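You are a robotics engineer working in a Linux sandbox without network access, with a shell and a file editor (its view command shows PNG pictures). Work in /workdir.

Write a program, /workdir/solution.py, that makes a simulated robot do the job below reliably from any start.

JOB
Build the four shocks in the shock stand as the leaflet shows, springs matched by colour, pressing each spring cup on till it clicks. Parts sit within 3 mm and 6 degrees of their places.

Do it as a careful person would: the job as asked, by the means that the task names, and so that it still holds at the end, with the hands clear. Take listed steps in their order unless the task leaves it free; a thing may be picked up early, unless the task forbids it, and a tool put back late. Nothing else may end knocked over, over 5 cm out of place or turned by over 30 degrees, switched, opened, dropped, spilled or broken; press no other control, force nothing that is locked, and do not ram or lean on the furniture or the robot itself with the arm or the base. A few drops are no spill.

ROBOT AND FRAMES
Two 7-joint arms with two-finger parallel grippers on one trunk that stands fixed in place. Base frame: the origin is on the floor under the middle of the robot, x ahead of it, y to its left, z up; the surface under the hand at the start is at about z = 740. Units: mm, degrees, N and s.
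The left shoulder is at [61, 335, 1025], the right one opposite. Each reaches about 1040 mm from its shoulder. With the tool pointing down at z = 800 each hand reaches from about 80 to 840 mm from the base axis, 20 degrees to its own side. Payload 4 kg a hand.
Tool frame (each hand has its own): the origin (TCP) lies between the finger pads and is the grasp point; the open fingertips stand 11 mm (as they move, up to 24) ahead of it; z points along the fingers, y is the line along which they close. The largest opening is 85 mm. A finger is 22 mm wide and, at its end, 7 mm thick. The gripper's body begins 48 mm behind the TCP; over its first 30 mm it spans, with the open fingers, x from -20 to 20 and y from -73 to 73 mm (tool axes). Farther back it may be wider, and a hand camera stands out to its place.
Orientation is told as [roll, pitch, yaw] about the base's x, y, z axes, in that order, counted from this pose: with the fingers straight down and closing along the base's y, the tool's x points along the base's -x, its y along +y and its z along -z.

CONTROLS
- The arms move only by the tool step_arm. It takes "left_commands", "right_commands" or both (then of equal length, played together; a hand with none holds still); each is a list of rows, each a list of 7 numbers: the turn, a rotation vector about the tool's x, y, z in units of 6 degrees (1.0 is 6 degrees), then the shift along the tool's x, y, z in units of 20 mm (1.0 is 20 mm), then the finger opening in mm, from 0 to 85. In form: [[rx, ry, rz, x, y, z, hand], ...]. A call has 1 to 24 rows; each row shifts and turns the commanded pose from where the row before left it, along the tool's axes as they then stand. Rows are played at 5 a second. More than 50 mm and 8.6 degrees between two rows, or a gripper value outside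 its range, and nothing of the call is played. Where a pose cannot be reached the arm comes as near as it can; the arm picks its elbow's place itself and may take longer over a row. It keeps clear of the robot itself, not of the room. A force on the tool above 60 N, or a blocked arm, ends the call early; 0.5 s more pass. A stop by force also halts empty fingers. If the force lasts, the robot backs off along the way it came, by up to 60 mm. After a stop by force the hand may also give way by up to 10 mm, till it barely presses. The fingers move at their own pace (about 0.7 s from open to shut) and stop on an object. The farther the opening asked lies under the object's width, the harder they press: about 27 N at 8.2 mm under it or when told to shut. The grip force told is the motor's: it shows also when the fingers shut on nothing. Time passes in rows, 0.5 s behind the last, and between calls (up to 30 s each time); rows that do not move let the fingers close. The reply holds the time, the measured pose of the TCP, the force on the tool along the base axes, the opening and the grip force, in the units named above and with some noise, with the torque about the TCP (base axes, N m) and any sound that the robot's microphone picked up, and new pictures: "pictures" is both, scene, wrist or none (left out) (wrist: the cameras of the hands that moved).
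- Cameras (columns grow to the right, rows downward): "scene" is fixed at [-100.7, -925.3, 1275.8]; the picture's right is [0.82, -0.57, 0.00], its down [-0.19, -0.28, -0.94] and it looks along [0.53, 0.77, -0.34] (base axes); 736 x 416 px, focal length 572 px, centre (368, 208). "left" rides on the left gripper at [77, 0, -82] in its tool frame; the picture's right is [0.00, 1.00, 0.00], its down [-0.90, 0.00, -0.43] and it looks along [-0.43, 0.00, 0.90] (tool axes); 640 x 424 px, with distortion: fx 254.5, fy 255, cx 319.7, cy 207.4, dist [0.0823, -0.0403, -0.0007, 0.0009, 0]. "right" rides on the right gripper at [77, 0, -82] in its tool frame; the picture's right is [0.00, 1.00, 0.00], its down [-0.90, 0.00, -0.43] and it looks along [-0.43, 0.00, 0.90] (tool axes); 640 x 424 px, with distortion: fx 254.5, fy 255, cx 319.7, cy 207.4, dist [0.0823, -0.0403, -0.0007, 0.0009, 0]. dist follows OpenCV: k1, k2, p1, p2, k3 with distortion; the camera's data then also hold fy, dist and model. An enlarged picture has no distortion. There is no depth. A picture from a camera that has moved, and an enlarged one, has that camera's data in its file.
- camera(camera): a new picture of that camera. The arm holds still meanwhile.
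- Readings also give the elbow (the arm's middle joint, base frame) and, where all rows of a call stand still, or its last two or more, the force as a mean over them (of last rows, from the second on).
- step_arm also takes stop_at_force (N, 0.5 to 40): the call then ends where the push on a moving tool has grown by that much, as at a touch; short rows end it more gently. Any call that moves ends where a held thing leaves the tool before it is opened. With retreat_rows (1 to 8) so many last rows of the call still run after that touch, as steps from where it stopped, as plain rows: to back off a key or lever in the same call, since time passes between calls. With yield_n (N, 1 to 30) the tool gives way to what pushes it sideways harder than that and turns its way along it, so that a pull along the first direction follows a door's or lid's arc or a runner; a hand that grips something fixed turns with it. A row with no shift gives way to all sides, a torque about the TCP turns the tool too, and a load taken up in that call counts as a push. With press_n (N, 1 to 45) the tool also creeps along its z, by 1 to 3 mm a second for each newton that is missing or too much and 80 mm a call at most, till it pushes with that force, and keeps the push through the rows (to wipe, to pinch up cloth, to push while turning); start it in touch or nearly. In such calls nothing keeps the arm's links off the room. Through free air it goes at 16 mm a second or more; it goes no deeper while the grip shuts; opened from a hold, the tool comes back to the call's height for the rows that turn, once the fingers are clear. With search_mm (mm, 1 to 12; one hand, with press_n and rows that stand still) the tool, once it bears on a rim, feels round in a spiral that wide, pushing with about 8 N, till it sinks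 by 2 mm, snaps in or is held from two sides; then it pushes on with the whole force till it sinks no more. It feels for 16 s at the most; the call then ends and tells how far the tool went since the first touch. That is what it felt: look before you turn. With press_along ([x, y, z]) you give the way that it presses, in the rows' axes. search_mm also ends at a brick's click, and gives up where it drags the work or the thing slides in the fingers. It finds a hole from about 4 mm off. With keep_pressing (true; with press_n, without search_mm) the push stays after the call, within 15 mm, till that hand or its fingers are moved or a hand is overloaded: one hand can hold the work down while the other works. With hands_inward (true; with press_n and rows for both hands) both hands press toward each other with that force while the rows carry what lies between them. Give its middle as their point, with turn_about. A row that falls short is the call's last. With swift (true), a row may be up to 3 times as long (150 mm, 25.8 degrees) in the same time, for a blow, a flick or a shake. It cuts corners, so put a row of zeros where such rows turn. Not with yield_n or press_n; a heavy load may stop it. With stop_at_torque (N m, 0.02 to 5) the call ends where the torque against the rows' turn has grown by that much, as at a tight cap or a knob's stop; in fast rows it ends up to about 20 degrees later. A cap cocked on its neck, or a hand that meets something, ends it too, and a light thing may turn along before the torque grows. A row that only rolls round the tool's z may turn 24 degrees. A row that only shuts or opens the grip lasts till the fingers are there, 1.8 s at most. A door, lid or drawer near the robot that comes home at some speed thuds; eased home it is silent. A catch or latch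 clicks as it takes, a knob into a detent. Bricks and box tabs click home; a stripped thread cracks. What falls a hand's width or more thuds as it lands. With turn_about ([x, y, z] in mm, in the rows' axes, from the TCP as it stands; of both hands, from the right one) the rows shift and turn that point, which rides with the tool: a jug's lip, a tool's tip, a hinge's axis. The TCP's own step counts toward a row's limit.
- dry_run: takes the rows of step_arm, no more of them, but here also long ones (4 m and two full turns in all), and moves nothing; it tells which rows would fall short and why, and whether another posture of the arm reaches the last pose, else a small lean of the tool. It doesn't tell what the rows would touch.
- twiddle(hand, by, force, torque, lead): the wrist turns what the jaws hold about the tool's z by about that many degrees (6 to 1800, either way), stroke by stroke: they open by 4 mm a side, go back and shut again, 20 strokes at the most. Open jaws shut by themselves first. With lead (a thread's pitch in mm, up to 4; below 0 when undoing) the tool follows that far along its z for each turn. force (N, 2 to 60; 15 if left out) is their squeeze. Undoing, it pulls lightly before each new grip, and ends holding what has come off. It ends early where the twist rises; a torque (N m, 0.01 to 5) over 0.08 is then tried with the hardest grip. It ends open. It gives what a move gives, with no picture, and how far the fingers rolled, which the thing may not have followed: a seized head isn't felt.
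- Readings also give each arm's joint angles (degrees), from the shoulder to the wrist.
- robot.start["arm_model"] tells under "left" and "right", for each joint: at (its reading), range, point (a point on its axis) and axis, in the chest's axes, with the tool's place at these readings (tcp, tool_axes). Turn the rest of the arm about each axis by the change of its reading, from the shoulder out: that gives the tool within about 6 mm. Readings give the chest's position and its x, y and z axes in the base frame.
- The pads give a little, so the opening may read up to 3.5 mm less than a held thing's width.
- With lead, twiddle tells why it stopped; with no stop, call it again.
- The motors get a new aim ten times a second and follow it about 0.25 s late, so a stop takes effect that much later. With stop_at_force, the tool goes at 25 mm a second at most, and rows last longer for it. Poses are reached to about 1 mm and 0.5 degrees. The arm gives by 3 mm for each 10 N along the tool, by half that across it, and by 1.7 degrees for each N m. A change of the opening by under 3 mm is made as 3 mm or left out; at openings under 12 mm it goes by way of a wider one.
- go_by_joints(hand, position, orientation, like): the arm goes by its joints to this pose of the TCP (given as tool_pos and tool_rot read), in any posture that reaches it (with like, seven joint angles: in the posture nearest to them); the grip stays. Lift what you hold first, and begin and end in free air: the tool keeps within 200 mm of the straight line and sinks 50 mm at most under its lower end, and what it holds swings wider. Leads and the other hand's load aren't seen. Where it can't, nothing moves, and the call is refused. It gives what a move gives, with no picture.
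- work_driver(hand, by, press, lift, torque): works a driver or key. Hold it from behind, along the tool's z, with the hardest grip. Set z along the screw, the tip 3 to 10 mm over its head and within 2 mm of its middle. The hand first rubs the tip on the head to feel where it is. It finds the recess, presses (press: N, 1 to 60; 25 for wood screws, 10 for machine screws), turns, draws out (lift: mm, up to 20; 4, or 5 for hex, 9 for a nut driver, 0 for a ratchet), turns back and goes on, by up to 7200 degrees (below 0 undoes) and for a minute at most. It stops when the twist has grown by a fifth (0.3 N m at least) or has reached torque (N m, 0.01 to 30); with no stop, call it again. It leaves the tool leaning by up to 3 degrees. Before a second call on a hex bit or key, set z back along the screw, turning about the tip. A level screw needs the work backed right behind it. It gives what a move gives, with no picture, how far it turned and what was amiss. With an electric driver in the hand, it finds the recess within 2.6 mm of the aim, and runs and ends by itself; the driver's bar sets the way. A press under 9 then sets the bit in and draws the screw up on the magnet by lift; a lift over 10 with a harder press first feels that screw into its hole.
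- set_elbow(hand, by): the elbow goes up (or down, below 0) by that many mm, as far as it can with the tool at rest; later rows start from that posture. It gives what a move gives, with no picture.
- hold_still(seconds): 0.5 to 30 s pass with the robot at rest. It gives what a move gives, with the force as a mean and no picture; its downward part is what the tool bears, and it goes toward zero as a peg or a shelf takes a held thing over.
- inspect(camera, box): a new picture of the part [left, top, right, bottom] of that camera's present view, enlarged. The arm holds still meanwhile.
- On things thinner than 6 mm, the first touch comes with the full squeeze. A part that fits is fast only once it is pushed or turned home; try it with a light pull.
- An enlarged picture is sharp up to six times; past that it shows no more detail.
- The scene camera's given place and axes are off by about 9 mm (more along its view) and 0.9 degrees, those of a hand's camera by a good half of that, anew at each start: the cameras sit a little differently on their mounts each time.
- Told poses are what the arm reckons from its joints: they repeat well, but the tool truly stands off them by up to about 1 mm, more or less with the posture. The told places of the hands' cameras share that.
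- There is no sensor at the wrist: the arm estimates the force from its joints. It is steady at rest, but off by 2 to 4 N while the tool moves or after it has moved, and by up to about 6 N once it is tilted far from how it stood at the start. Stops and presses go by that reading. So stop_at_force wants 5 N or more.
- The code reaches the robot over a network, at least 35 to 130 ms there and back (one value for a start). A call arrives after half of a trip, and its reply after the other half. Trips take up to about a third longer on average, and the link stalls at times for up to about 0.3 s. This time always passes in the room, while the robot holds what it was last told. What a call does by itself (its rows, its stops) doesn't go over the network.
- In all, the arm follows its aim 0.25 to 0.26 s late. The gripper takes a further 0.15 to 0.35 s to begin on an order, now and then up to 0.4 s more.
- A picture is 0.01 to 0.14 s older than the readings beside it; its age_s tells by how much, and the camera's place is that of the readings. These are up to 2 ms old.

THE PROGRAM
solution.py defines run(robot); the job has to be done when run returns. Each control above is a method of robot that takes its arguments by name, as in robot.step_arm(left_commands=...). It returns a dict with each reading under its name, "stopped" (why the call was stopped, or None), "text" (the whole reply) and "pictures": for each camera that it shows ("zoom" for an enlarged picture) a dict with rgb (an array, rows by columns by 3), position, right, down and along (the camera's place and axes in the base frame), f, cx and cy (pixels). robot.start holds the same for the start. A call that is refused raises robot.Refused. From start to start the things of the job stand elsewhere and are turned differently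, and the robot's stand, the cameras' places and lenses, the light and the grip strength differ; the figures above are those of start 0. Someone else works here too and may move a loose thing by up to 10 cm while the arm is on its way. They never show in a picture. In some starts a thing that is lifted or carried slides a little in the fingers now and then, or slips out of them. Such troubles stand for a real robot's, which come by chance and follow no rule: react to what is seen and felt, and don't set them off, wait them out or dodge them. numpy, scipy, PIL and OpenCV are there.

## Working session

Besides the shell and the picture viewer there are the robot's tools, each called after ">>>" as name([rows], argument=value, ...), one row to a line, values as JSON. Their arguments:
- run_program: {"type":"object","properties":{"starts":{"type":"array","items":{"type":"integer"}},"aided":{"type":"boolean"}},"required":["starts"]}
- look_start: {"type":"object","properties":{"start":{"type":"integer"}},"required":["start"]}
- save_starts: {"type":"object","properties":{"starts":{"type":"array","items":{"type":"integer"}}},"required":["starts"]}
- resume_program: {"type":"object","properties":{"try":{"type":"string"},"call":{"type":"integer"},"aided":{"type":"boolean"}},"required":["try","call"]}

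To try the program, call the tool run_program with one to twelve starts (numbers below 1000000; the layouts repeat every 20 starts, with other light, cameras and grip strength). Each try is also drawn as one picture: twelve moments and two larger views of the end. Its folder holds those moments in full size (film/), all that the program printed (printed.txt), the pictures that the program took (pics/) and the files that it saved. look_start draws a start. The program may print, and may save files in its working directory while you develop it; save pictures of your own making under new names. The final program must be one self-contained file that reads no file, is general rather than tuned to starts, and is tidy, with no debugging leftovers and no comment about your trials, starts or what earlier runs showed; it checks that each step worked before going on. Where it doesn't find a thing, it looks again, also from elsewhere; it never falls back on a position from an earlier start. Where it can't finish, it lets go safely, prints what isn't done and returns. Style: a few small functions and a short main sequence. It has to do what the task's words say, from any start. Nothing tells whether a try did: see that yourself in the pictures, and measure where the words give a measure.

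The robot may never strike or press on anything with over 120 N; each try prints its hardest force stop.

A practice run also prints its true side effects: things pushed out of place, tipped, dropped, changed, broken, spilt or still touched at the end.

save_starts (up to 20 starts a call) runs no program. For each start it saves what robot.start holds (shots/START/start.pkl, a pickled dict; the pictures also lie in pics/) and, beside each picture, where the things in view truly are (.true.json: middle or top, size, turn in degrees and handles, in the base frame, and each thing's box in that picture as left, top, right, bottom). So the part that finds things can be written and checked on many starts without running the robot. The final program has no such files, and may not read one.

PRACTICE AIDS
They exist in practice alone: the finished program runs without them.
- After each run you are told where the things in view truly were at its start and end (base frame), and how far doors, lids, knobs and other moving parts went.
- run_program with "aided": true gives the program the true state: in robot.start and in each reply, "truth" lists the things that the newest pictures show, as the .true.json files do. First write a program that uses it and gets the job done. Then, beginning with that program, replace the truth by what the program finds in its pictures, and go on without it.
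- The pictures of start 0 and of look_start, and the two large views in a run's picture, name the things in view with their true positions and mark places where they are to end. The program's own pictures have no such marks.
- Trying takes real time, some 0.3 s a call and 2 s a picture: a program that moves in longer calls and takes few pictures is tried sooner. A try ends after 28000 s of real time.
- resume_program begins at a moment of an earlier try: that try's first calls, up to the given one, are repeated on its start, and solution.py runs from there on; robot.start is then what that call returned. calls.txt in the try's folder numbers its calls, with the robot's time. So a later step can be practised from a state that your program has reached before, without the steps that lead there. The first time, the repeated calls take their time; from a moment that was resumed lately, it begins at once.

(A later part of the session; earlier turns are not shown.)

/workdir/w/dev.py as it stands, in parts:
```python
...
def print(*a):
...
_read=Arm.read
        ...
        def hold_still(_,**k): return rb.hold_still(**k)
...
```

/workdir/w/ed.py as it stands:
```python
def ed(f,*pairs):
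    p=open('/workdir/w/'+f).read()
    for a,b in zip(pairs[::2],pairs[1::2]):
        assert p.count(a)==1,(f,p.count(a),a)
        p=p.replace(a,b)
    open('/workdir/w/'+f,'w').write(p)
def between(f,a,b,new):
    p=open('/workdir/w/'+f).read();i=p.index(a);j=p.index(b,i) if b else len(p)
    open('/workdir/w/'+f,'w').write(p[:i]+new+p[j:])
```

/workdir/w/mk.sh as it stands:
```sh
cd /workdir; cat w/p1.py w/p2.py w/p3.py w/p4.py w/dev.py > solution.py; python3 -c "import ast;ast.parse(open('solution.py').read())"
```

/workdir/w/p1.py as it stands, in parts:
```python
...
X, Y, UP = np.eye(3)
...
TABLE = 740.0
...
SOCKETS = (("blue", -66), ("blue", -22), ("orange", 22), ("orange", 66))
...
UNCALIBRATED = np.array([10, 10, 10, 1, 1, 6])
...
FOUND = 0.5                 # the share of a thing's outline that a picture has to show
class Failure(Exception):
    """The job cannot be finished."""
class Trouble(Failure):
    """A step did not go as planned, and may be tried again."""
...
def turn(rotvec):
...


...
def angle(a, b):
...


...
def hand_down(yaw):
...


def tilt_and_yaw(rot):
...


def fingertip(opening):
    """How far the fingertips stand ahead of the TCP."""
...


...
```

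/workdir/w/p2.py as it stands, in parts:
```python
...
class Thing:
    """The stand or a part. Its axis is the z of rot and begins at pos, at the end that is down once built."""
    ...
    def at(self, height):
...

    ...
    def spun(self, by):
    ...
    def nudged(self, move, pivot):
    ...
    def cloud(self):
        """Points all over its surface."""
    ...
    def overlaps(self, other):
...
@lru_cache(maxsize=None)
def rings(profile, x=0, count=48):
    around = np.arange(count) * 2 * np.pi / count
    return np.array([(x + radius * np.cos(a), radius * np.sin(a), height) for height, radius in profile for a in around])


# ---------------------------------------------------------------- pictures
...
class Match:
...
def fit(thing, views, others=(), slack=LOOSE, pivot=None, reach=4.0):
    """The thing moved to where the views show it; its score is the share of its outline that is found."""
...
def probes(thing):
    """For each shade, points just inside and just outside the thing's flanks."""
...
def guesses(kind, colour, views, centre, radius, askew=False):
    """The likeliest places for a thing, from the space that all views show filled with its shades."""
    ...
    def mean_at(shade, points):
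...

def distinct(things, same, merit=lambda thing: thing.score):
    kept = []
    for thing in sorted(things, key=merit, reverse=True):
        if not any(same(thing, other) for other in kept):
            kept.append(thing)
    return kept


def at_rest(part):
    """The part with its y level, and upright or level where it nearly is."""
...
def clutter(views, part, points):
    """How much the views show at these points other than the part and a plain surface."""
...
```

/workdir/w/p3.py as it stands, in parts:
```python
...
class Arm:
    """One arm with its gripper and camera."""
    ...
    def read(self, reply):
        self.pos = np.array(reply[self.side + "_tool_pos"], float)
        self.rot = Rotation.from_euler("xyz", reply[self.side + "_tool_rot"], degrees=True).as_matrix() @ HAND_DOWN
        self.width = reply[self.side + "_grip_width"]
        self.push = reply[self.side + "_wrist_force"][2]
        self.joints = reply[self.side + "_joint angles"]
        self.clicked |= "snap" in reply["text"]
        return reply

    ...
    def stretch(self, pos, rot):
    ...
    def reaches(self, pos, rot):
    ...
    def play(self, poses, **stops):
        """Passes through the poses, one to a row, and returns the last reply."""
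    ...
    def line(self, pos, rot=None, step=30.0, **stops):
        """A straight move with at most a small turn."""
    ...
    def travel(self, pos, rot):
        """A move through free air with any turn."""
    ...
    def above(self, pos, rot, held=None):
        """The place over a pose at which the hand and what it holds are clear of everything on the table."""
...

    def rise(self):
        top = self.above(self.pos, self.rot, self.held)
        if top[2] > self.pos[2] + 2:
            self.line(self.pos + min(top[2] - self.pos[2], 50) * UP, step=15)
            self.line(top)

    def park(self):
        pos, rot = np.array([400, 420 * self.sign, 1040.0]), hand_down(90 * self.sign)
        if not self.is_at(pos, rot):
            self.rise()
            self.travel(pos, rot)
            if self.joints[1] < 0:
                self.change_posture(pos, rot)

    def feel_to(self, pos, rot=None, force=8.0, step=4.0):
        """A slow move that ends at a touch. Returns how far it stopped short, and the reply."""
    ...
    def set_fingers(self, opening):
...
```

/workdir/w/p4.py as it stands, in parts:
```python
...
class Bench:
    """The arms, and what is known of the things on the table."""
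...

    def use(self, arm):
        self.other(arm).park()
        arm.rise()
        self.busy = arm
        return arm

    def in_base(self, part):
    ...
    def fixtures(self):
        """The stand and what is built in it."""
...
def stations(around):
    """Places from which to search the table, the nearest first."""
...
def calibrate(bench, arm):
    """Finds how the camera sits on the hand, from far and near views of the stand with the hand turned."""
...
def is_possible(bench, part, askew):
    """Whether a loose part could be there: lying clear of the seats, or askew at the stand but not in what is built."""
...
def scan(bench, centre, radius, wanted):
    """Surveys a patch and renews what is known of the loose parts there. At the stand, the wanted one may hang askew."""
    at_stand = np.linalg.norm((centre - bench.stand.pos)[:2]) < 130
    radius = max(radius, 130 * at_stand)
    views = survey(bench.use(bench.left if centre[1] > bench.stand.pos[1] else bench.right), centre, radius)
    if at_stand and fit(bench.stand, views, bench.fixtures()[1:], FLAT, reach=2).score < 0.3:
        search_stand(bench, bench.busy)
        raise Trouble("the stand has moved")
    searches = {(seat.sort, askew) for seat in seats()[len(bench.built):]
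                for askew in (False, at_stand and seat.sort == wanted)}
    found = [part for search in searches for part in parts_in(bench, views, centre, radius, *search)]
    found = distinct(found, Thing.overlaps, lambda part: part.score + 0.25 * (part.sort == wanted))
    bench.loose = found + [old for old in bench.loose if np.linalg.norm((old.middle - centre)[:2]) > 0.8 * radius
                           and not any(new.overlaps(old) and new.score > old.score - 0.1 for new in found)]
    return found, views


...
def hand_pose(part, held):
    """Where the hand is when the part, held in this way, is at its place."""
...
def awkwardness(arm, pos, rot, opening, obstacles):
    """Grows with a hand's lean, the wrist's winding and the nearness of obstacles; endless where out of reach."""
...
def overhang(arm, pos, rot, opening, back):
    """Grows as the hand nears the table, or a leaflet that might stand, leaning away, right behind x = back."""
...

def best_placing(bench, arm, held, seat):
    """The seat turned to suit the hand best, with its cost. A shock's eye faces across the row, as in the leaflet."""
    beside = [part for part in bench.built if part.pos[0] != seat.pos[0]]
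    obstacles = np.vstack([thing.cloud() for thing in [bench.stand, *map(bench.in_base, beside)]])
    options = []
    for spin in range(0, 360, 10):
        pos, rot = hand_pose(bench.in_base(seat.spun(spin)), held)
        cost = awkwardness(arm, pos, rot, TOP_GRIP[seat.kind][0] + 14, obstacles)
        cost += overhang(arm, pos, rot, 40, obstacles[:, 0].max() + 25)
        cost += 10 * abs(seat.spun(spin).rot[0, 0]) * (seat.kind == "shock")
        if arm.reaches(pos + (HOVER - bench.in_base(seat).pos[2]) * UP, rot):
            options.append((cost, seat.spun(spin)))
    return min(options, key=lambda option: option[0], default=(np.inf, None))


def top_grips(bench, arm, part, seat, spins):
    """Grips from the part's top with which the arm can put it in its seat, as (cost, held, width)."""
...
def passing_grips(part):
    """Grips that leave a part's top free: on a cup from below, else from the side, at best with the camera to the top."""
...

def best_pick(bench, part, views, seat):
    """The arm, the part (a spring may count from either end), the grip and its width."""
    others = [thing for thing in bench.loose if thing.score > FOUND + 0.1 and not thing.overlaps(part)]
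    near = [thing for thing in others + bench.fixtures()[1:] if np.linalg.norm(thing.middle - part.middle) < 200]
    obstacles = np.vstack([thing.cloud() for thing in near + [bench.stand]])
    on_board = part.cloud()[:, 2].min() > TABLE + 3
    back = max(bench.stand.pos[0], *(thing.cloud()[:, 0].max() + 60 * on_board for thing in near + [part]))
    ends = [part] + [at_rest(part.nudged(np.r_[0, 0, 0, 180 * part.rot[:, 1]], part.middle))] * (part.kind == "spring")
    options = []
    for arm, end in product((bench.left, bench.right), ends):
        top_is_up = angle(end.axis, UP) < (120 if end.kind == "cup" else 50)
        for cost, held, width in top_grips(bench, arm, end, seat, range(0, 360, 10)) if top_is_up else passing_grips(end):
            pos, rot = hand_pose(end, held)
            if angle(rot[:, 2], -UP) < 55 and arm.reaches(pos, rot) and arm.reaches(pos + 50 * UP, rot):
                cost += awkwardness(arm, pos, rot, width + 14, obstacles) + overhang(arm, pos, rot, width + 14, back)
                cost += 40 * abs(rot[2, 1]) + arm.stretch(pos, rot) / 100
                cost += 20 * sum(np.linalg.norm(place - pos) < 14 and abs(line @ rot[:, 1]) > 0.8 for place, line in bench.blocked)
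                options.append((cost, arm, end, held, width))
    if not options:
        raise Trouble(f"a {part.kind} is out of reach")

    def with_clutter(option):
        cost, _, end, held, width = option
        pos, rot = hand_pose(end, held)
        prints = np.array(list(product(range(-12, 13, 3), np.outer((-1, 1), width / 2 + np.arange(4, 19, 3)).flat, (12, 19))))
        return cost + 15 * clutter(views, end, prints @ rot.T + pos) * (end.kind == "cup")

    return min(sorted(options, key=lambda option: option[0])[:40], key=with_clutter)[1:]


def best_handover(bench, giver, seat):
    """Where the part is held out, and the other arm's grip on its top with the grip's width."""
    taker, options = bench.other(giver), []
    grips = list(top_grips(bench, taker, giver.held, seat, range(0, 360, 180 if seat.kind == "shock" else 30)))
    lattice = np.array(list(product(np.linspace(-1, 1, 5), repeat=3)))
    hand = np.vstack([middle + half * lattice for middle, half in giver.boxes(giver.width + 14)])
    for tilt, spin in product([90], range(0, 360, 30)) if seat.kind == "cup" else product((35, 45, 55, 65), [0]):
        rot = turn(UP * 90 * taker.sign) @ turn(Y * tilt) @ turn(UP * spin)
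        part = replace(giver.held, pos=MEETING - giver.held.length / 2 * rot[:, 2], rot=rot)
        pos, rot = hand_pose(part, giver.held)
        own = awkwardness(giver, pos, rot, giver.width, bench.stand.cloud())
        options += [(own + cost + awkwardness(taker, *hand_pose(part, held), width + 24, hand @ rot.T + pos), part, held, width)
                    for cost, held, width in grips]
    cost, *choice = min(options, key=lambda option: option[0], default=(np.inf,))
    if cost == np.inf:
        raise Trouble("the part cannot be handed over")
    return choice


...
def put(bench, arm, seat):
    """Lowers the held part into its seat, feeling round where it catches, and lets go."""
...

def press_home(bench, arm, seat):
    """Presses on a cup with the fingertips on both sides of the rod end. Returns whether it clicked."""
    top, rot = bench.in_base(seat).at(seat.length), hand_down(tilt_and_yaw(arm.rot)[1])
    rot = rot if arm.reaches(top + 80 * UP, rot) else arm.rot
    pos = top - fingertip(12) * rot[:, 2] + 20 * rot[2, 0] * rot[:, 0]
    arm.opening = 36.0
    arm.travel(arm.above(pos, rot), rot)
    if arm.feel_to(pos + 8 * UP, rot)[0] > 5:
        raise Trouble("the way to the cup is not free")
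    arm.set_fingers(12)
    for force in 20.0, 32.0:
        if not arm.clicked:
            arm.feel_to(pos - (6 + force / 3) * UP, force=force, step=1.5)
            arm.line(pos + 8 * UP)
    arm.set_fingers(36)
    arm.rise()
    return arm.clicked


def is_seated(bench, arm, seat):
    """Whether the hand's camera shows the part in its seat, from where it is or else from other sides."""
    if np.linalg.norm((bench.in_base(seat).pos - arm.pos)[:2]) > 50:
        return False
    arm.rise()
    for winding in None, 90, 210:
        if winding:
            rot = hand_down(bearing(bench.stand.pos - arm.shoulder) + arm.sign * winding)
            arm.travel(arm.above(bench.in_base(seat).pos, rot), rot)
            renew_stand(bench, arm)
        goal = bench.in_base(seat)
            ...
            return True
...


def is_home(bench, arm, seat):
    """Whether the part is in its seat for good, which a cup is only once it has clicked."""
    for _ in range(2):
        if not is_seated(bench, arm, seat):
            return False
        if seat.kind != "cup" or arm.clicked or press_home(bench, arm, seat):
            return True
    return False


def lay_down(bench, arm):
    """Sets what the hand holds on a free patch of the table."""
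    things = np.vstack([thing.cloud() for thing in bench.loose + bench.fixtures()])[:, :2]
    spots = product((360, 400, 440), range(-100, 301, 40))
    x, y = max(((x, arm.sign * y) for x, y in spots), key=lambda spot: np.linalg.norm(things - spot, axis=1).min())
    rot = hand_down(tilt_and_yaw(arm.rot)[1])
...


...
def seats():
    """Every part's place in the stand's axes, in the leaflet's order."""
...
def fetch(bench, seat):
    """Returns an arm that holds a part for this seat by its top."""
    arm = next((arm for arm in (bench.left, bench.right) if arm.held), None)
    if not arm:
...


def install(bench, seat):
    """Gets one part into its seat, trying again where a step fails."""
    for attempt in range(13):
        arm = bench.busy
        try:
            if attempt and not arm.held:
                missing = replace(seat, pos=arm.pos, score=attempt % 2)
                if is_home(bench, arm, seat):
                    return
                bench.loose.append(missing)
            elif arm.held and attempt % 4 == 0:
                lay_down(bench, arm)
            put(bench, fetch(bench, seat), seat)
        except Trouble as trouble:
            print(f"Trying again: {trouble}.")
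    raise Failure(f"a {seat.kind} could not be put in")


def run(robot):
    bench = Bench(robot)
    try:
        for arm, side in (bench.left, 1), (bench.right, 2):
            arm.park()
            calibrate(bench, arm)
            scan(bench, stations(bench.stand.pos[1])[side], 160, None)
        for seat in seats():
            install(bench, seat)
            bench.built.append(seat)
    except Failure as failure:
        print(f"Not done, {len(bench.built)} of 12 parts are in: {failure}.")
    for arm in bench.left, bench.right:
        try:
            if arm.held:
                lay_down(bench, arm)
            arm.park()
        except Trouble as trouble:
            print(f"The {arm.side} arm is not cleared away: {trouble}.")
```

```bash
cd /workdir/w && python3 - <<'E'
from ed import *
between('p4.py','def press_home(','def is_seated(','''def press_home(bench, arm, seat, depth):
    """Presses on a cup with the fingertips on both sides of the rod end; the arm gives by the depth."""
    top, rot = bench.in_base(seat).at(seat.length), hand_down(tilt_and_yaw(arm.rot)[1])
    rot = rot if arm.reaches(top + 80 * UP, rot) else arm.rot
    pos = top - fingertip(12) * rot[:, 2] + 20 * rot[2, 0] * rot[:, 0]
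    arm.opening = 36.0
    arm.travel(arm.above(pos, rot), rot)
    if arm.feel_to(pos + 8 * UP, rot)[0] > 5:
        raise Trouble("the way to the cup is not free")
    arm.set_fingers(12)
    stroke = [*np.linspace(-6, depth, 14), depth, depth, 8, 4, 0, -4]
    arm.play([(pos - sunk * UP, rot) for sunk in stroke], stop_at_force=28.0)
    arm.line(pos + 8 * UP)
    arm.set_fingers(36)
    arm.rise()


def centre_spring(bench, arm, seat):
    """Squeezes a cup and the top of its spring into line, from a new side, as the cup may be caught on the coil."""
    _, held, width = min(top_grips(bench, arm, seat, seat, [0]), key=lambda option: option[0])
    pos, rot = hand_pose(bench.in_base(best_placing(bench, arm, held, seat, avoid=arm.rot[:, 1])[1]), held)
    arm.opening = width + 12
    arm.travel(arm.above(pos, rot), rot)
    if arm.feel_to(pos - 6 * UP)[0] < 4:
        arm.set_fingers(0)
        arm.set_fingers(width + 12)
    arm.rise()


''')
between('p4.py','def is_home(','def lay_down(','''def is_home(bench, arm, seat):
    """Whether the part is in its seat for good, which a cup is only once it has clicked."""
    for attempt in range(4):
        if not is_seated(bench, arm, seat):
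            return False
        if seat.kind == "cup" and not arm.clicked:
            if attempt:
                centre_spring(bench, arm, seat)
            press_home(bench, arm, seat, 13 + attempt)
        if seat.kind != "cup" or arm.clicked:
            return True
    return False


''')
ed('p4.py','def best_placing(bench, arm, held, seat):','def best_placing(bench, arm, held, seat, avoid=(0, 0, 0)):',
'''        cost += 10 * abs(seat.spun(spin).rot[0, 0]) * (seat.kind == "shock")
''','''        cost += 10 * abs(seat.spun(spin).rot[0, 0]) * (seat.kind == "shock") + 10 * abs(rot[:, 1] @ avoid)
''')
E
cd /workdir; python3 - <<'E'
import re
for run,ts in ('016_start201',[820.4]),('016_start211',[934.5,877.8]),('014_start177',[980.6]):
    L=open(f'runs/{run}/log.txt').read().split('\n');C=[l.split() for l in open(f'runs/{run}/calls.txt') if l[0].isdigit()]
    print(run,[l for l in L if l.startswith('CAL right')])
    for t in ts:
        i=[k for k,l in enumerate(L) if l.lstrip().startswith('feel %.1f'%t)][0]
        print(*[l[:150] for l in L[max(k for k in range(i) if 'renew_stand' in L[k]):i] if 'measure_held' not in l],sep='\n')
        j=[k for k,c in enumerate(C) if abs(float(c[1])-t)<.06][0];print([' '.join(c) for c in C[j-9:j+1]])
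E
```

```text
016_start201 ['CAL right [ 0.8 -7.3  5.7  0.3  0.1 -0.3]  yaw 44.7 v14']
    fit renew_stand v82 stand both 0.82 at [501.1  19.4 757. ] ax [  0   0 100] moved [-0.1 -0.8  0. ] 0.0 
    feel 807.1 right goal [455.3 -26.1 861. ] off [ 0.2 -0.4  1.4] F 5.1
    fit is_seated v84 cup dark 0.92 at [454.2 -27.  842.2] ax [  3   1 100] moved [0.2 0.1 0.6] 1.7 
        travel 813.1 right [454.  -27.1 916.3] w152 D540 lean0 q [ 18  36 -32  87  21  63  10]
    feel 815.5 right goal [454.  -27.1 880.6] off [-0.5  0.4 -0.4] F 0.8
     ! 820.4 right [453.9 -26.  874.8] F 2.9 w 12.0 stopped in row 14 (right hand): the force on the tool changed by as much as was asked; the command
['422 807.1 s step_arm', '423 808.5 s step_arm', '424 809.9 s step_arm', '425 810.6 s step_arm', '426 811.7 s hold_still', '427 811.8 s inspect', '428 813.1 s step_arm', '429 815.5 s step_arm', '430 817.1 s step_arm', '431 820.4 s step_arm']
016_start211 ['CAL right [-3.7  0.2  0.8 -0.3  0.1 -0.2]  yaw 17.2 v14']
    fit renew_stand v95 stand both 0.95 at [381.1  -5.6 757. ] ax [  0   0 100] moved [0.2 0.  0. ] 0.0 
    feel 921.8 right goal [445.   14.8 880.6] off [-0.4  0.5  1.1] F 0.3
    fit is_seated v97 cup dark 0.77 at [444.1  13.2 860.6] ax [  1  -4 100] moved [ 0.3 -0.9  0.8] 2.6 
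        travel 927.7 right [443.9  14.1 916.3] w175 D554 lean0 q [ 71  42  52  85 -34  70  33]
    feel 929.3 right goal [443.9  14.1 898.8] off [-0.4 -0.1 -0.6] F -1.0
     ! 934.5 right [447.2  15.2 892.8] F 1.0 w 12.0 stopped in row 14 (right hand): the force on the tool changed by as much as was asked; the command
['513 921.8 s step_arm', '514 923.2 s step_arm', '515 924.4 s step_arm', '516 925.2 s step_arm', '517 926.3 s hold_still', '518 926.3 s inspect', '519 927.7 s step_arm', '520 929.3 s step_arm', '521 930.6 s step_arm', '522 934.5 s step_arm']
    fit renew_stand v89 stand both 0.90 at [380.9  -5.7 757. ] ax [  0   0 100] moved [0.1 0.2 0. ] 0.0 
    feel 865.4 right goal [402.8   1.3 879.5] off [-0.3 -0.5  1. ] F 2.4
    fit is_seated v91 cup dark 0.90 at [401.2   0.9 860.6] ax [ -4   2 100] moved [-0.5 -0.1  0.9] 2.4 
        travel 871.2 right [401.7   1.  916.3] w176 D517 lean0 q [ 79  40  59  93 -36  68  36]
    feel 872.8 right goal [401.7   1.  898.7] off [ 0.  -0.1 -0.1] F -2.1
     ! 877.8 right [405.3   2.6 893.1] F 1.2 w 8.7 stopped in row 14 (right hand): the force on the tool changed by as much as was asked; the commande
['474 865.4 s step_arm', '475 866.7 s step_arm', '476 867.9 s step_arm', '477 868.7 s step_arm', '478 869.8 s hold_still', '479 869.9 s inspect', '480 871.2 s step_arm', '481 872.8 s step_arm', '482 874.4 s step_arm', '483 877.8 s step_arm']
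014_start177 ['CAL right [ 1.9  1.5  0.2 -0.3  0.2  0.5] err [-0.6  0.3 -0. ] tilt 0/0 yaw -103.5 v14']
    fit renew_stand v88 stand both 0.88 at [457.3  95.1 757. ] ax [  0   0 100] moved [0.1 0.5 0. ] 0.0 err [-0.7  0.1 -0. ] tilt 0/0
    feel 967.4 right goal [451.6  74.1 878.4] off [1.  0.9 1.1] F 3.0
    fit is_seated v90 cup dark 0.95 at [452.   72.8 860.3] ax [ -3  -5 100] moved [-0.2 -0.8  0.6] 3.3 err [-0.  -0.2 -1.7] tilt 3/4
        travel 973.2 right [452.2  73.6 916.3] w149 D602 lean0 q [ 26  46 -40  71  30  72  11]
    feel 975.5 right goal [452.2  73.6 898.7] off [-0.3  0.3  1. ] F 0.8
     ! 980.6 right [454.   76.6 892.3] F 1.0 w 11.6 stopped in row 15 (right hand): the force on the tool changed by as much as was asked; the command
['461 967.4 s step_arm', '462 968.8 s step_arm', '463 970.0 s step_arm', '464 970.7 s step_arm', '465 971.8 s hold_still', '466 971.9 s inspect', '467 973.2 s step_arm', '468 975.5 s step_arm', '469 976.9 s step_arm', '470 980.6 s step_arm']
```

```bash
cd /workdir && cat > w/hometest.py <<'E'

def run(robot):
    st=robot.camera(camera='right');st['pictures']['left']=robot.camera(camera='left')['pictures']['left']
    st['arm_model']={s:{'point':[None,[61,y,0]]} for s,y in(('left',335),('right',-335))};st['chest position']=[0,0,1024.7]
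    class R:
        start=st
        def __getattr__(s,n): return getattr(robot,n)
    b=Bench(R());arm=b.busy=b.right;arm.opening=39.
    x,y,yaw,k,mount=CASES[0 if arm.pos[1]<-10 else 1]
    b.stand=Thing('stand','both',np.array([x,y,740.]),turn(UP*yaw));arm.mount=np.array(mount);b.built=seats()[:k]
    _b.print('home',is_home(b,arm,seats()[k]));_b.print(open('log.txt').read())
CASES=[(501.1,19.4,44.8,8,[0.8,-7.3,5.7,0.3,0.1,-0.3]),(381.1,-5.6,17.3,11,[-3.7,0.2,0.8,-0.3,0.1,-0.2])]
E
cat w/p1.py w/p2.py w/p3.py w/p4.py w/dev.py w/hometest.py > solution.py
```

```text
(no output)
```

>>> resume_program(try="016_start201", call=423, aided=true)

```text
start 201: the program crashed; ended at 809 s after 2 calls; force stops 0; side effects: none; picture: runs/021_start201/film.png
truly, at the start (base frame, mm): shock stand middle [501.0, 20.0, 757.0], turned 45.0 degrees; short shock absorber middle [532.0, 362.0, 764.0], turned 102.0 degrees; long shock absorber middle [551.0, 319.0, 764.0], turned 102.0 degrees; long shock absorber middle [560.0, 274.0, 764.0], turned 102.0 degrees; short shock absorber middle [561.0, 227.0, 764.0], turned 102.0 degrees; long coil spring middle [550.0, -151.0, 782.0], turned -90.0 degrees; short coil spring middle [550.0, -197.0, 773.0], turned -90.0 degrees; short coil spring middle [550.0, -243.0, 773.0], turned -90.0 degrees; long coil spring middle [570.0, -359.0, 752.0], turned -1.0 degrees; spring cup middle [468.0, -128.0, 752.0], turned -139.0 degrees; spring cup middle [490.0, -197.0, 752.0], turned -90.0 degrees; spring cup middle [490.0, -243.0, 752.0], turned -90.0 degrees; spring cup middle [490.0, -289.0, 752.0], turned -90.0 degrees; peg board middle [520.0, -220.0, 751.0], turned -90.0 degrees; notched board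 middle [556.0, 297.0, 752.0], turned -78.0 degrees; leaflet middle [779.0, 55.0, 873.0], turned -89.0 degrees
truly, at the end (base frame, mm): shock stand middle [501.0, 20.0, 757.0], turned 45.0 degrees; short shock absorber middle [486.0, 5.0, 806.0], turned 58.0 degrees; long shock absorber middle [517.0, 36.0, 815.0], turned 43.0 degrees; long shock absorber middle [548.0, 67.0, 815.0], turned 35.0 degrees; short shock absorber middle [455.0, -26.0, 806.0], turned 46.0 degrees; long coil spring middle [548.0, 67.0, 820.0], turned -114.0 degrees; short coil spring middle [486.0, 5.0, 811.0], turned -90.0 degrees; short coil spring middle [456.0, -25.0, 811.0], turned -73.0 degrees; long coil spring middle [516.0, 36.0, 820.0], turned -61.0 degrees; spring cup middle [464.0, -132.0, 752.0], turned -142.0 degrees; spring cup middle [490.0, -197.0, 752.0], turned -90.0 degrees; spring cup middle [455.0, -26.0, 844.0], turned -77.0 degrees; spring cup middle [490.0, -289.0, 752.0], turned -90.0 degrees; peg board middle [520.0, -220.0, 751.0], turned -90.0 degrees; leaflet middle [779.0, 55.0, 873.0], turned -89.0 degrees; notched board middle [556.0, 297.0, 752.0], turned -78.0 degrees
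Traceback (most recent call last):
  File "solution.py", line 1197, in run
    b=Bench(R());arm=b.busy=b.right;arm.opening=39.
  File "solution.py", line 630, in __init__
    self.left, self.right = Arm(robot, "left"), Arm(robot, "right")
                            ~~~^^^^^^^^^^^^^^^
  File "solution.py", line 473, in __init__
    self.read(start)
    ~~~~~~~~~^^^^^^^
  File "solution.py", line 1145, in _r
    s.reply=reply;_read(s,reply);_T[0]=reply['time_s']
                  ~~~~~^^^^^^^^^
  File "solution.py", line 482, in read
    self.pos = np.array(reply[self.side + "_tool_pos"], float)
                        ~~~~~^^^^^^^^^^^^^^^^^^^^^^^^^
KeyError: 'left_tool_pos'
```

>>> resume_program(try="016_start211", call=514, aided=true)

```text
start 211: the program crashed; ended at 923 s after 2 calls; force stops 0; side effects: none; picture: runs/022_start211/film.png
truly, at the start (base frame, mm): shock stand middle [381.0, -6.0, 757.0], turned 17.0 degrees; short shock absorber middle [403.0, 312.0, 764.0], turned 92.0 degrees; long shock absorber middle [414.0, 267.0, 764.0], turned 92.0 degrees; long shock absorber middle [416.0, 221.0, 764.0], turned 92.0 degrees; short shock absorber middle [409.0, 175.0, 764.0], turned 92.0 degrees; long coil spring middle [446.0, -137.0, 752.0], turned 175.0 degrees; short coil spring middle [456.0, -254.0, 773.0], turned -95.0 degrees; short coil spring middle [453.0, -300.0, 773.0], turned -95.0 degrees; long coil spring middle [524.0, -334.0, 752.0], turned -90.0 degrees; spring cup middle [400.0, -204.0, 752.0], turned -95.0 degrees; spring cup middle [397.0, -249.0, 752.0], turned -95.0 degrees; spring cup middle [393.0, -295.0, 752.0], turned -95.0 degrees; spring cup middle [389.0, -341.0, 752.0], turned -95.0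 degrees; leaflet middle [681.0, 8.0, 873.0], turned -108.0 degrees; notched board middle [416.0, 244.0, 752.0], turned -88.0 degrees; peg board middle [425.0, -275.0, 751.0], turned -95.0 degrees
truly, at the end (base frame, mm): shock stand middle [381.0, -6.0, 757.0], turned 17.0 degrees; short shock absorber middle [319.0, -26.0, 806.0], turned 18.0 degrees; long shock absorber middle [402.0, 0.0, 815.0], turned 32.0 degrees; long shock absorber middle [445.0, 13.0, 815.0], turned 19.0 degrees; short shock absorber middle [361.0, -12.0, 806.0], turned 19.0 degrees; long coil spring middle [401.0, 1.0, 820.0], turned 123.0 degrees; short coil spring middle [319.0, -27.0, 811.0], turned -85.0 degrees; short coil spring middle [361.0, -12.0, 811.0], turned -87.0 degrees; long coil spring middle [445.0, 12.0, 820.0], turned 49.0 degrees; spring cup middle [361.0, -12.0, 842.0], turned -98.0 degrees; spring cup middle [319.0, -26.0, 842.0], turned -96.0 degrees; spring cup middle [445.0, 13.0, 862.0], turned -60.0 degrees; spring cup middle [402.0, 0.0, 860.0], turned -120.0 degrees; leaflet middle [681.0, 8.0, 873.0], turned -108.0 degrees; notched board middle [416.0, 244.0, 752.0], turned -88.0 degrees; peg board middle [424.0, -274.0, 751.0], turned -95.0 degrees
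Traceback (most recent call last):
  File "solution.py", line 1197, in run
    b=Bench(R());arm=b.busy=b.right;arm.opening=39.
  File "solution.py", line 630, in __init__
    self.left, self.right = Arm(robot, "left"), Arm(robot, "right")
                            ~~~^^^^^^^^^^^^^^^
  File "solution.py", line 473, in __init__
    self.read(start)
    ~~~~~~~~~^^^^^^^
  File "solution.py", line 1145, in _r
    s.reply=reply;_read(s,reply);_T[0]=reply['time_s']
                  ~~~~~^^^^^^^^^
  File "solution.py", line 482, in read
    self.pos = np.array(reply[self.side + "_tool_pos"], float)
                        ~~~~~^^^^^^^^^^^^^^^^^^^^^^^^^
KeyError: 'left_tool_pos'
```

```bash
cd /workdir && python3 - <<'E'
s=open('w/hometest.py').read()
s=s.replace("st=robot.camera(camera='right');st['pictures']['left']=robot.camera(camera='left')['pictures']['left']","st=dict(robot.hold_still(seconds=.5));st['pictures']={s:robot.camera(camera=s)['pictures'][s] for s in('left','right')}")
open('w/hometest.py','w').write(s)
E
cat w/p1.py w/p2.py w/p3.py w/p4.py w/dev.py w/hometest.py > solution.py; python3 -c "import ast;ast.parse(open('solution.py').read())"; grep -n "def centre_spring" solution.py; tail -12 solution.py
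```

```text
1018:def centre_spring(bench, arm, seat):

def run(robot):
    st=dict(robot.hold_still(seconds=.5));st['pictures']={s:robot.camera(camera=s)['pictures'][s] for s in('left','right')}
    st['arm_model']={s:{'point':[None,[61,y,0]]} for s,y in(('left',335),('right',-335))};st['chest position']=[0,0,1024.7]
    class R:
        start=st
        def __getattr__(s,n): return getattr(robot,n)
    b=Bench(R());arm=b.busy=b.right;arm.opening=39.
    x,y,yaw,k,mount=CASES[0 if arm.pos[1]<-10 else 1]
    b.stand=Thing('stand','both',np.array([x,y,740.]),turn(UP*yaw));arm.mount=np.array(mount);b.built=seats()[:k]
    _b.print('home',is_home(b,arm,seats()[k]));_b.print(open('log.txt').read())
CASES=[(501.1,19.4,44.8,8,[0.8,-7.3,5.7,0.3,0.1,-0.3]),(381.1,-5.6,17.3,11,[-3.7,0.2,0.8,-0.3,0.1,-0.2])]
```

>>> resume_program(try="016_start211", call=514, aided=true)

```text
start 211: the program ran to its end; ended at 966 s after 31 calls; force stops 0; side effects: none; picture: runs/023_start211/film.png
truly, at the start (base frame, mm): shock stand middle [381.0, -6.0, 757.0], turned 17.0 degrees; short shock absorber middle [403.0, 312.0, 764.0], turned 92.0 degrees; long shock absorber middle [414.0, 267.0, 764.0], turned 92.0 degrees; long shock absorber middle [416.0, 221.0, 764.0], turned 92.0 degrees; short shock absorber middle [409.0, 175.0, 764.0], turned 92.0 degrees; long coil spring middle [446.0, -137.0, 752.0], turned 175.0 degrees; short coil spring middle [456.0, -254.0, 773.0], turned -95.0 degrees; short coil spring middle [453.0, -300.0, 773.0], turned -95.0 degrees; long coil spring middle [524.0, -334.0, 752.0], turned -90.0 degrees; spring cup middle [400.0, -204.0, 752.0], turned -95.0 degrees; spring cup middle [397.0, -249.0, 752.0], turned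 -95.0 degrees; spring cup middle [393.0, -295.0, 752.0], turned -95.0 degrees; spring cup middle [389.0, -341.0, 752.0], turned -95.0 degrees; leaflet middle [681.0, 8.0, 873.0], turned -108.0 degrees; notched board middle [416.0, 244.0, 752.0], turned -88.0 degrees; peg board middle [425.0, -275.0, 751.0], turned -95.0 degrees
truly, at the end (base frame, mm): shock stand middle [381.0, -6.0, 757.0], turned 17.0 degrees; short shock absorber middle [319.0, -26.0, 806.0], turned 18.0 degrees; long shock absorber middle [402.0, 0.0, 815.0], turned 32.0 degrees; long shock absorber middle [445.0, 13.0, 815.0], turned 20.0 degrees; short shock absorber middle [361.0, -12.0, 806.0], turned 19.0 degrees; long coil spring middle [401.0, 1.0, 820.0], turned 123.0 degrees; short coil spring middle [319.0, -27.0, 811.0], turned -85.0 degrees; short coil spring middle [361.0, -12.0, 811.0], turned -87.0 degrees; long coil spring middle [445.0, 12.0, 820.0], turned 50.0 degrees; spring cup middle [361.0, -12.0, 842.0], turned -98.0 degrees; spring cup middle [319.0, -26.0, 842.0], turned -96.0 degrees; spring cup middle [445.0, 13.0, 860.0], turned -59.0 degrees; spring cup middle [402.0, 0.0, 860.0], turned -120.0 degrees; leaflet middle [681.0, 8.0, 873.0], turned -108.0 degrees; notched board middle [416.0, 244.0, 752.0], turned -88.0 degrees; sensor plug middle [535.0, 485.0, 746.0], turned 90.0 degrees
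home True
    fit is_seated v0 cup dark 0.86 at [442.6  13.8 861.4] ax [ -4  -4 100] moved [-1.6 -0.3  1.7] 3.2 err [-2.4  0.8 -0.6] tilt 3/4
        travel 929.2 right [444.1  14.  916.3] w175 D555 lean0 q [ 71  42  52  85 -34  70  33]
    feel 930.8 right goal [444.1  14.  898.7] off [-0.7  0.3 -0.8] F -1.0
    fit is_seated v1 cup dark 0.87 at [442.6  13.9 861.2] ax [ -4  -4 100] moved [-1.5 -0.2  1.5] 3.4 err [-2.4  0.9 -0.8] tilt 3/4
        travel 945.7 right [444.1  14.  916.3] w65 D555 lean0 q [ 56  35  24  84 -15  64 128]
    feel 948.8 right goal [444.1  14.  872.7] off [ 1.5 -0.4 -0.9] F -2.6
        travel 954.3 right [444.1  14.  916.3] w65 D555 lean0 q [ 57  36  25  84 -16  64 128]
    feel 955.9 right goal [444.1  14.  898.7] off [-0.1 -0.2  0.1] F -1.5
     ! 962.1 right [445.   14.2 895.2] F -2.2 w 11.7  snap
```

>>> resume_program(try="016_start201", call=423, aided=true)

```text
start 201: the program ran to its end; ended at 853 s after 31 calls; force stops 0; side effects: none; picture: runs/024_start201/film.png
truly, at the start (base frame, mm): shock stand middle [501.0, 20.0, 757.0], turned 45.0 degrees; short shock absorber middle [532.0, 362.0, 764.0], turned 102.0 degrees; long shock absorber middle [551.0, 319.0, 764.0], turned 102.0 degrees; long shock absorber middle [560.0, 274.0, 764.0], turned 102.0 degrees; short shock absorber middle [561.0, 227.0, 764.0], turned 102.0 degrees; long coil spring middle [550.0, -151.0, 782.0], turned -90.0 degrees; short coil spring middle [550.0, -197.0, 773.0], turned -90.0 degrees; short coil spring middle [550.0, -243.0, 773.0], turned -90.0 degrees; long coil spring middle [570.0, -359.0, 752.0], turned -1.0 degrees; spring cup middle [468.0, -128.0, 752.0], turned -139.0 degrees; spring cup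 middle [490.0, -197.0, 752.0], turned -90.0 degrees; spring cup middle [490.0, -243.0, 752.0], turned -90.0 degrees; spring cup middle [490.0, -289.0, 752.0], turned -90.0 degrees; peg board middle [520.0, -220.0, 751.0], turned -90.0 degrees; notched board middle [556.0, 297.0, 752.0], turned -78.0 degrees; leaflet middle [779.0, 55.0, 873.0], turned -89.0 degrees
truly, at the end (base frame, mm): shock stand middle [501.0, 20.0, 757.0], turned 45.0 degrees; short shock absorber middle [486.0, 5.0, 806.0], turned 58.0 degrees; long shock absorber middle [517.0, 36.0, 815.0], turned 43.0 degrees; long shock absorber middle [548.0, 67.0, 815.0], turned 35.0 degrees; short shock absorber middle [455.0, -26.0, 806.0], turned 46.0 degrees; long coil spring middle [548.0, 67.0, 820.0], turned -114.0 degrees; short coil spring middle [486.0, 5.0, 811.0], turned -90.0 degrees; short coil spring middle [455.0, -25.0, 811.0], turned -73.0 degrees; long coil spring middle [516.0, 36.0, 820.0], turned -61.0 degrees; spring cup middle [464.0, -132.0, 752.0], turned -142.0 degrees; spring cup middle [490.0, -197.0, 752.0], turned -90.0 degrees; spring cup middle [455.0, -26.0, 842.0], turned -77.0 degrees; spring cup middle [490.0, -289.0, 752.0], turned -90.0 degrees; peg board middle [520.0, -220.0, 751.0], turned -90.0 degrees; leaflet middle [779.0, 55.0, 873.0], turned -89.0 degrees; notched board middle [556.0, 297.0, 752.0], turned -78.0 degrees
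home True
    fit is_seated v0 cup dark 0.88 at [455.5 -27.6 842.1] ax [  5   1 100] moved [ 1.2 -0.5  0.4] 2.7 err [ 0.5 -1.6 -1.9] tilt 3/4
        travel 814.4 right [454.3 -27.1 916.3] w153 D538 lean0 q [ 18  36 -32  87  21  63  10]
    feel 816.8 right goal [454.3 -27.1 880.7] off [ 0.   0.3 -0.3] F 0.2
    fit is_seated v1 cup dark 0.89 at [455.4 -27.6 842.2] ax [  5   1 100] moved [ 1.2 -0.5  0.5] 2.7 err [ 0.4 -1.6 -1.8] tilt 3/4
        travel 830.9 right [454.3 -27.1 916.3] w213 D538 lean0 q [ 27  33 -17  87  11  61 -41]
    feel 834.7 right goal [454.3 -27.1 854.7] off [-0.2  0.3 -0.4] F 0.5
        travel 840.5 right [454.3 -27.1 916.3] w212 D538 lean0 q [ 26  34 -18  87  11  61 -42]
    feel 842.9 right goal [454.3 -27.1 880.7] off [-0.2 -0.7  0. ] F 0.9
     ! 849.0 right [454.7 -26.3 877.4] F 0.8 w 12.3  snap
```

```bash
cd /workdir && cat w/p1.py w/p2.py w/p3.py w/p4.py > w/clean.py; wc -l w/clean.py; python3 -m pyflakes w/clean.py 2>&1 | head; awk 'length>120{print FILENAME":"FNR": "length": "$0}' w/p[1-4].py; python3 - <<'E'
import ast,re
src=open('/workdir/w/clean.py').read();t=ast.parse(src)
F=[(n.end_lineno-n.lineno+1,n.name,ast.get_docstring(n) is not None) for n in ast.walk(t) if isinstance(n,ast.FunctionDef)]
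print(len(F),sorted(F,reverse=True)[:12])
names={n.name for n in ast.walk(t) if isinstance(n,(ast.FunctionDef,ast.ClassDef))}|{x.id for n in t.body if isinstance(n,ast.Assign) for x in ast.walk(n.targets[0]) if isinstance(x,ast.Name)}
print('unused',[n for n in names if len(re.findall(r'\b'+n+r'\b',src))<2])
print('attrs',[a for a in set(re.findall(r'self\.(\w+)',src)) if len(re.findall(r'\.'+a+r'\b',src))<2])
print('no doc',[n for l,n,d in F if not d and l>4])
E
```

```text
1128 w/clean.py
python3.13: No module named pyflakes
w/p2.py:87: 121:     return np.array([(x + radius * np.cos(a), radius * np.sin(a), height) for height, radius in profile for a in around])
w/p2.py:110: 130:         red, green, blue = np.moveaxis(cv2.GaussianBlur(np.minimum(picture["rgb"] / white, 255 / white.max()), (0, 0), 0.6), 2, 0)
w/p2.py:334: 125:         score = np.min([mean_at(shade, inner) - mean_at(shade, outer) for shade, (inner, outer) in probes(model).items()], 0)
w/p4.py:51: 126:     found = [fit(guess, [view], others, UNCALIBRATED, reach=6) for guess in guesses("stand", "both", [view], centre, 160)[:2]]
w/p4.py:94: 123:     """The loose parts of a sort that the views show in a patch. Behind the stand, the leaflet's print may pass for one."""
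w/p4.py:96: 123:               if (abs(guess.middle - centre)[:2] < [1.4 * radius, radius + 30]).all() and is_possible(bench, guess, askew)]
w/p4.py:105: 121:     """Surveys a patch and renews what is known of the loose parts there. At the stand, the wanted one may hang askew."""
w/p4.py:201: 122:     """Grips that leave a part's top free: on a cup from below, else from the side, at best with the camera to the top."""
w/p4.py:220: 122:         for cost, held, width in top_grips(bench, arm, end, seat, range(0, 360, 10)) if top_is_up else passing_grips(end):
w/p4.py:225: 131:                 cost += 20 * sum(np.linalg.norm(place - pos) < 14 and abs(line @ rot[:, 1]) > 0.8 for place, line in bench.blocked)
w/p4.py:233: 126:         prints = np.array(list(product(range(-12, 13, 3), np.outer((-1, 1), width / 2 + np.arange(4, 19, 3)).flat, (12, 19))))
w/p4.py:250: 128:         options += [(own + cost + awkwardness(taker, *hand_pose(part, held), width + 24, hand @ rot.T + pos), part, held, width)
w/p4.py:456: 121:     places = [("shock", colour, x, 12) for colour, x in SOCKETS] + [("spring", colour, x, 43.5) for colour, x in SOCKETS]
118 [(29, 'guesses', True), (28, 'best_pick', True), (24, 'outlines', True), (23, 'hand_over', True), (21, 'pick', True), (19, 'run', False), (19, 'find', True), (18, 'put', True), (18, 'play', True), (17, 'best_handover', True), (16, 'install', True), (15, 'scan', True)]
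unused []
attrs ['push', 'yaw_to']
no doc ['distinct', 'run', '__init__', '__init__', 'solid', '__init__', 'read', 'rise', 'park', '__init__', 'use', 'with_clutter']
```

```bash
cd /workdir/w && cp p1.py p2.py p3.py p4.py old/ && python3 - <<'E'
from ed import *
ed('p2.py','''def rings(profile, x=0, count=48):
    around = np.arange(count) * 2 * np.pi / count
    return np.array([(x + radius * np.cos(a), radius * np.sin(a), height) for height, radius in profile for a in around])
''','''def rings(profile, x=0, count=48):
    """Points round each circle of a profile."""
    around = np.arange(count) * 2 * np.pi / count
    return np.array([(x + r * np.cos(a), r * np.sin(a), height) for height, r in profile for a in around])
''','''        red, green, blue = np.moveaxis(cv2.GaussianBlur(np.minimum(picture["rgb"] / white, 255 / white.max()), (0, 0), 0.6), 2, 0)
''','''        balanced = np.minimum(picture["rgb"] / white, 255 / white.max())
        red, green, blue = np.moveaxis(cv2.GaussianBlur(balanced, (0, 0), 0.6), 2, 0)
''','''        score = np.min([mean_at(shade, inner) - mean_at(shade, outer) for shade, (inner, outer) in probes(model).items()], 0)
''','''        score = np.min([mean_at(shade, inner) - mean_at(shade, outer)
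                        for shade, (inner, outer) in probes(model).items()], axis=0)
''','''def distinct(things, same, merit=lambda thing: thing.score):
''','''def distinct(things, same, merit=lambda thing: thing.score):
    """The things, the best first, without those that are the same as a better one."""
''')
ed('p3.py','''        self.push = reply[self.side + "_wrist_force"][2]
''','','''    def rise(self):
''','''    def rise(self):
        """Goes straight up till it is free to travel."""
''','''    def park(self):
''','''    def park(self):
        """Gets out of the other arm's way and clear of the work."""
''')
ed('dev.py',"s.reply=reply;_read(s,reply);","s.reply=reply;_read(s,reply);s.push=reply[s.side+'_wrist_force'][2];")
ed('p4.py','''    def use(self, arm):
''','''    def use(self, arm):
        """Gives the table over to this arm."""
''','''    found = [fit(guess, [view], others, UNCALIBRATED, reach=6) for guess in guesses("stand", "both", [view], centre, 160)[:2]]
    return max((stand for stand in found if stand.score > FOUND + 0.1), key=lambda stand: stand.score, default=None)
''','''    """The stand as one view shows it, or None."""
    likely = guesses("stand", "both", [view], centre, 160)[:2]
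    found = [fit(guess, [view], others, UNCALIBRATED, reach=6) for guess in likely]
    return max((stand for stand in found if stand.score > FOUND + 0.1), key=lambda stand: stand.score, default=None)
''','''    """The loose parts of a sort that the views show in a patch. Behind the stand, the leaflet's print may pass for one."""
    likely = [guess for guess in guesses(*sort, views, centre, 1.2 * radius, askew)
              if (abs(guess.middle - centre)[:2] < [1.4 * radius, radius + 30]).all() and is_possible(bench, guess, askew)]
''','''    """The loose parts of a sort in a patch. Behind the stand, the leaflet's print may pass for one."""
    patch = 1.4 * radius, radius + 30
    likely = [guess for guess in guesses(*sort, views, centre, 1.2 * radius, askew)
              if (abs(guess.middle - centre)[:2] < patch).all() and is_possible(bench, guess, askew)]
''','''    """Surveys a patch and renews what is known of the loose parts there. At the stand, the wanted one may hang askew."""''',
'''    """Surveys a patch and renews what is known of its loose parts. At the stand, the wanted one may hang askew."""''',
'for search in searches for','for search in sorted(searches) for',
'''    """Grips that leave a part's top free: on a cup from below, else from the side, at best with the camera to the top."""''',
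'''    """Grips that leave a part's top free, as (cost, held, width): on a cup from below, else from the side."""''',
'''        options += [(own + cost + awkwardness(taker, *hand_pose(part, held), width + 24, hand @ rot.T + pos), part, held, width)
                    for cost, held, width in grips]
''','''        for cost, held, width in grips:
            cost += own + awkwardness(taker, *hand_pose(part, held), width + 24, hand @ rot.T + pos)
            options.append((cost, part, held, width))
''','''    places = [("shock", colour, x, 12) for colour, x in SOCKETS] + [("spring", colour, x, 43.5) for colour, x in SOCKETS]
''','''    places = [("shock", colour, x, 12) for colour, x in SOCKETS]
    places += [("spring", colour, x, 43.5) for colour, x in SOCKETS]
''')
between('p4.py','def best_pick(','def best_handover(','''def picks(bench, arm, part, seat):
    """The ways in which an arm can pick up a part, as (cost, arm, part, held, width)."""
    others = [thing for thing in bench.loose if thing.score > FOUND + 0.1 and not thing.overlaps(part)]
    near = [thing for thing in others + bench.fixtures()[1:] if np.linalg.norm(thing.middle - part.middle) < 200]
    obstacles = np.vstack([thing.cloud() for thing in near + [bench.stand]])
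    on_board = part.cloud()[:, 2].min() > TABLE + 3
    back = max(bench.stand.pos[0], *(thing.cloud()[:, 0].max() + 60 * on_board for thing in near + [part]))
    top_is_up = angle(part.axis, UP) < (120 if part.kind == "cup" else 50)
    grips = top_grips(bench, arm, part, seat, range(0, 360, 10)) if top_is_up else passing_grips(part)
    for cost, held, width in grips:
        pos, rot = hand_pose(part, held)
        if angle(rot[:, 2], -UP) < 55 and arm.reaches(pos, rot) and arm.reaches(pos + 50 * UP, rot):
            failures = sum(np.linalg.norm(at - pos) < 14 and abs(line @ rot[:, 1]) > 0.8 for at, line in bench.blocked)
            cost += awkwardness(arm, pos, rot, width + 14, obstacles) + overhang(arm, pos, rot, width + 14, back)
            cost += 40 * abs(rot[2, 1]) + arm.stretch(pos, rot) / 100 + 20 * failures
            yield cost, arm, part, held, width


def best_pick(bench, part, views, seat):
    """The arm, the part (a spring may count from either end), the grip and its width."""
    def with_clutter(option):
        cost, _, end, held, width = option
        pos, rot = hand_pose(end, held)
        sides = np.outer((-1, 1), width / 2 + np.arange(4, 19, 3)).flat
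        under_fingers = np.array(list(product(range(-12, 13, 3), sides, (12, 19)))) @ rot.T + pos
        return cost + 15 * clutter(views, end, under_fingers) * (end.kind == "cup")

    ends = [part]
    if part.kind == "spring":
        ends.append(at_rest(part.nudged(np.r_[0, 0, 0, 180 * part.rot[:, 1]], part.middle)))
    options = [option for arm, end in product(bench.arms, ends) for option in picks(bench, arm, end, seat)]
    if not options:
        raise Trouble(f"a {part.kind} is out of reach")
    return min(sorted(options, key=lambda option: option[0])[:40], key=with_clutter)[1:]


''')
ed('p4.py','''        self.left, self.right = Arm(robot, "left"), Arm(robot, "right")
''','''        self.arms = self.left, self.right = Arm(robot, "left"), Arm(robot, "right")
''','for arm in (bench.left, bench.right) if arm.held','for arm in bench.arms if arm.held')
between('p4.py','def install(',None,'''def install(bench, seat):
    """Gets one part into its seat, trying again where a step fails."""
    for attempt in range(13):
        arm = bench.busy
        try:
            if attempt and not arm.held:
                if is_home(bench, arm, seat):
                    return
                bench.loose.append(replace(seat, pos=last_seen, score=attempt % 2))     # a place to search
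            elif arm.held and attempt % 4 == 0:
                lay_down(bench, arm)
            put(bench, fetch(bench, seat), seat)
        except Trouble as trouble:
            print(f"Trying again: {trouble}.")
        last_seen = bench.busy.pos
    raise Failure(f"a {seat.kind} could not be put in")


def clear_away(bench, arm):
    """Lets go of whatever the hand still holds and takes it away from the work."""
    try:
        if arm.held:
            lay_down(bench, arm)
        arm.park()
    except Trouble as trouble:
        print(f"The {arm.side} arm is not cleared away: {trouble}.")


def run(robot):
    bench = Bench(robot)
    try:
        for arm, station in (bench.left, 1), (bench.right, 2):
            arm.park()
            calibrate(bench, arm)
            scan(bench, stations(bench.stand.pos[1])[station], 160, None)
        for seat in seats():
            install(bench, seat)
            bench.built.append(seat)
    except Failure as failure:
        missing = ", ".join(f"{seat.colour} {seat.kind}" for seat in seats()[len(bench.built):])
        print(f"Not done, as {failure}. Still to be put in: {missing}.")
    for arm in bench.arms:
        clear_away(bench, arm)
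''')
ed('p4.py','''    for attempt in range(13):
        arm = bench.busy
        try:
''','''    for attempt in range(13):
        arm, last_seen = bench.busy, bench.busy.pos
        try:
''','''        last_seen = bench.busy.pos
''','')
E
cd /workdir; bash w/mk.sh; awk 'length>120{print FILENAME":"FNR": "length": "$0}' w/p[1-4].py; python3 w/plan.py 0 7 14 | cut -c1-150
```

```text
0
   shb pick l t0 w179 c6 lf115 | give t45 w130 take t45 w128 c31 | put r t0 w90 c67 lf90 cost0.3
   shb pick l t0 w195 c4 lf66 | give t45 w130 take t45 w128 c31 | put r t0 w90 c16 lf123 cost0.3
   sho pick l t0 w184 c5 lf82 | give t45 w130 take t45 w127 c48 | put r t0 w91 c17 lf164 cost0.3
   sho pick l t0 w190 c180 lf68 | give t45 w130 take t45 w127 c48 | put r t0 w91 c15 lf197 cost0.3
7
   shb pick l t0 w205 c4 lf158 | give t45 w130 take t45 w128 c30 | put r t0 w238 c16 lf99 cost0.8
   sho pick l t0 w190 c5 lf165 | give t45 w130 take t45 w127 c48 | put r t0 w61 c17 lf135 cost0.8
   spo pick r t15 w137 c12 lf31 | give t50 w128 take t54 w159 c26 | put l t0 w137 c15 lf101 cost0.0Traceback (most recent call last):
  File "/workdir/w/plan.py", line 29, in <module>
    s='%s%s pick %s t%d w%d c%d lf%d'%(seat.kind[:2],seat.colour[0],arm.side[0],angle(rot[:,2],-UP),arm.winding(pos,rot),room(arm,pos,rot,w+14,obs),room(arm,pos,rot,w+14,lf))
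                                                                                                                                                    ~~~~^^^^^^^^^^^^^^^^^^^^^
  File "/workdir/w/plan.py", line 8, in room
    b=arm.boxes(op);o=abs(((pts-pos)@rot)[:,None]-b[:,0])-b[:,1];return (np.linalg.norm(o.clip(0),axis=2)+o.max(2).clip(None,0)).min()
                            ~~~^~~~
TypeError: unsupported operand type(s) for -: 'NoneType' and 'float'
```

```bash
cd /workdir/w && python3 - <<'E'
from ed import *
ed('p4.py','''                bench.loose.append(replace(seat, pos=last_seen, score=attempt % 2))     # a place to search
''','''                # Where the hand lost the part is searched first or, by turns, after the other known places.
                bench.loose.append(replace(seat, pos=last_seen, score=attempt % 2))
''')
E
bash mk.sh
```

```text
(no output)
```

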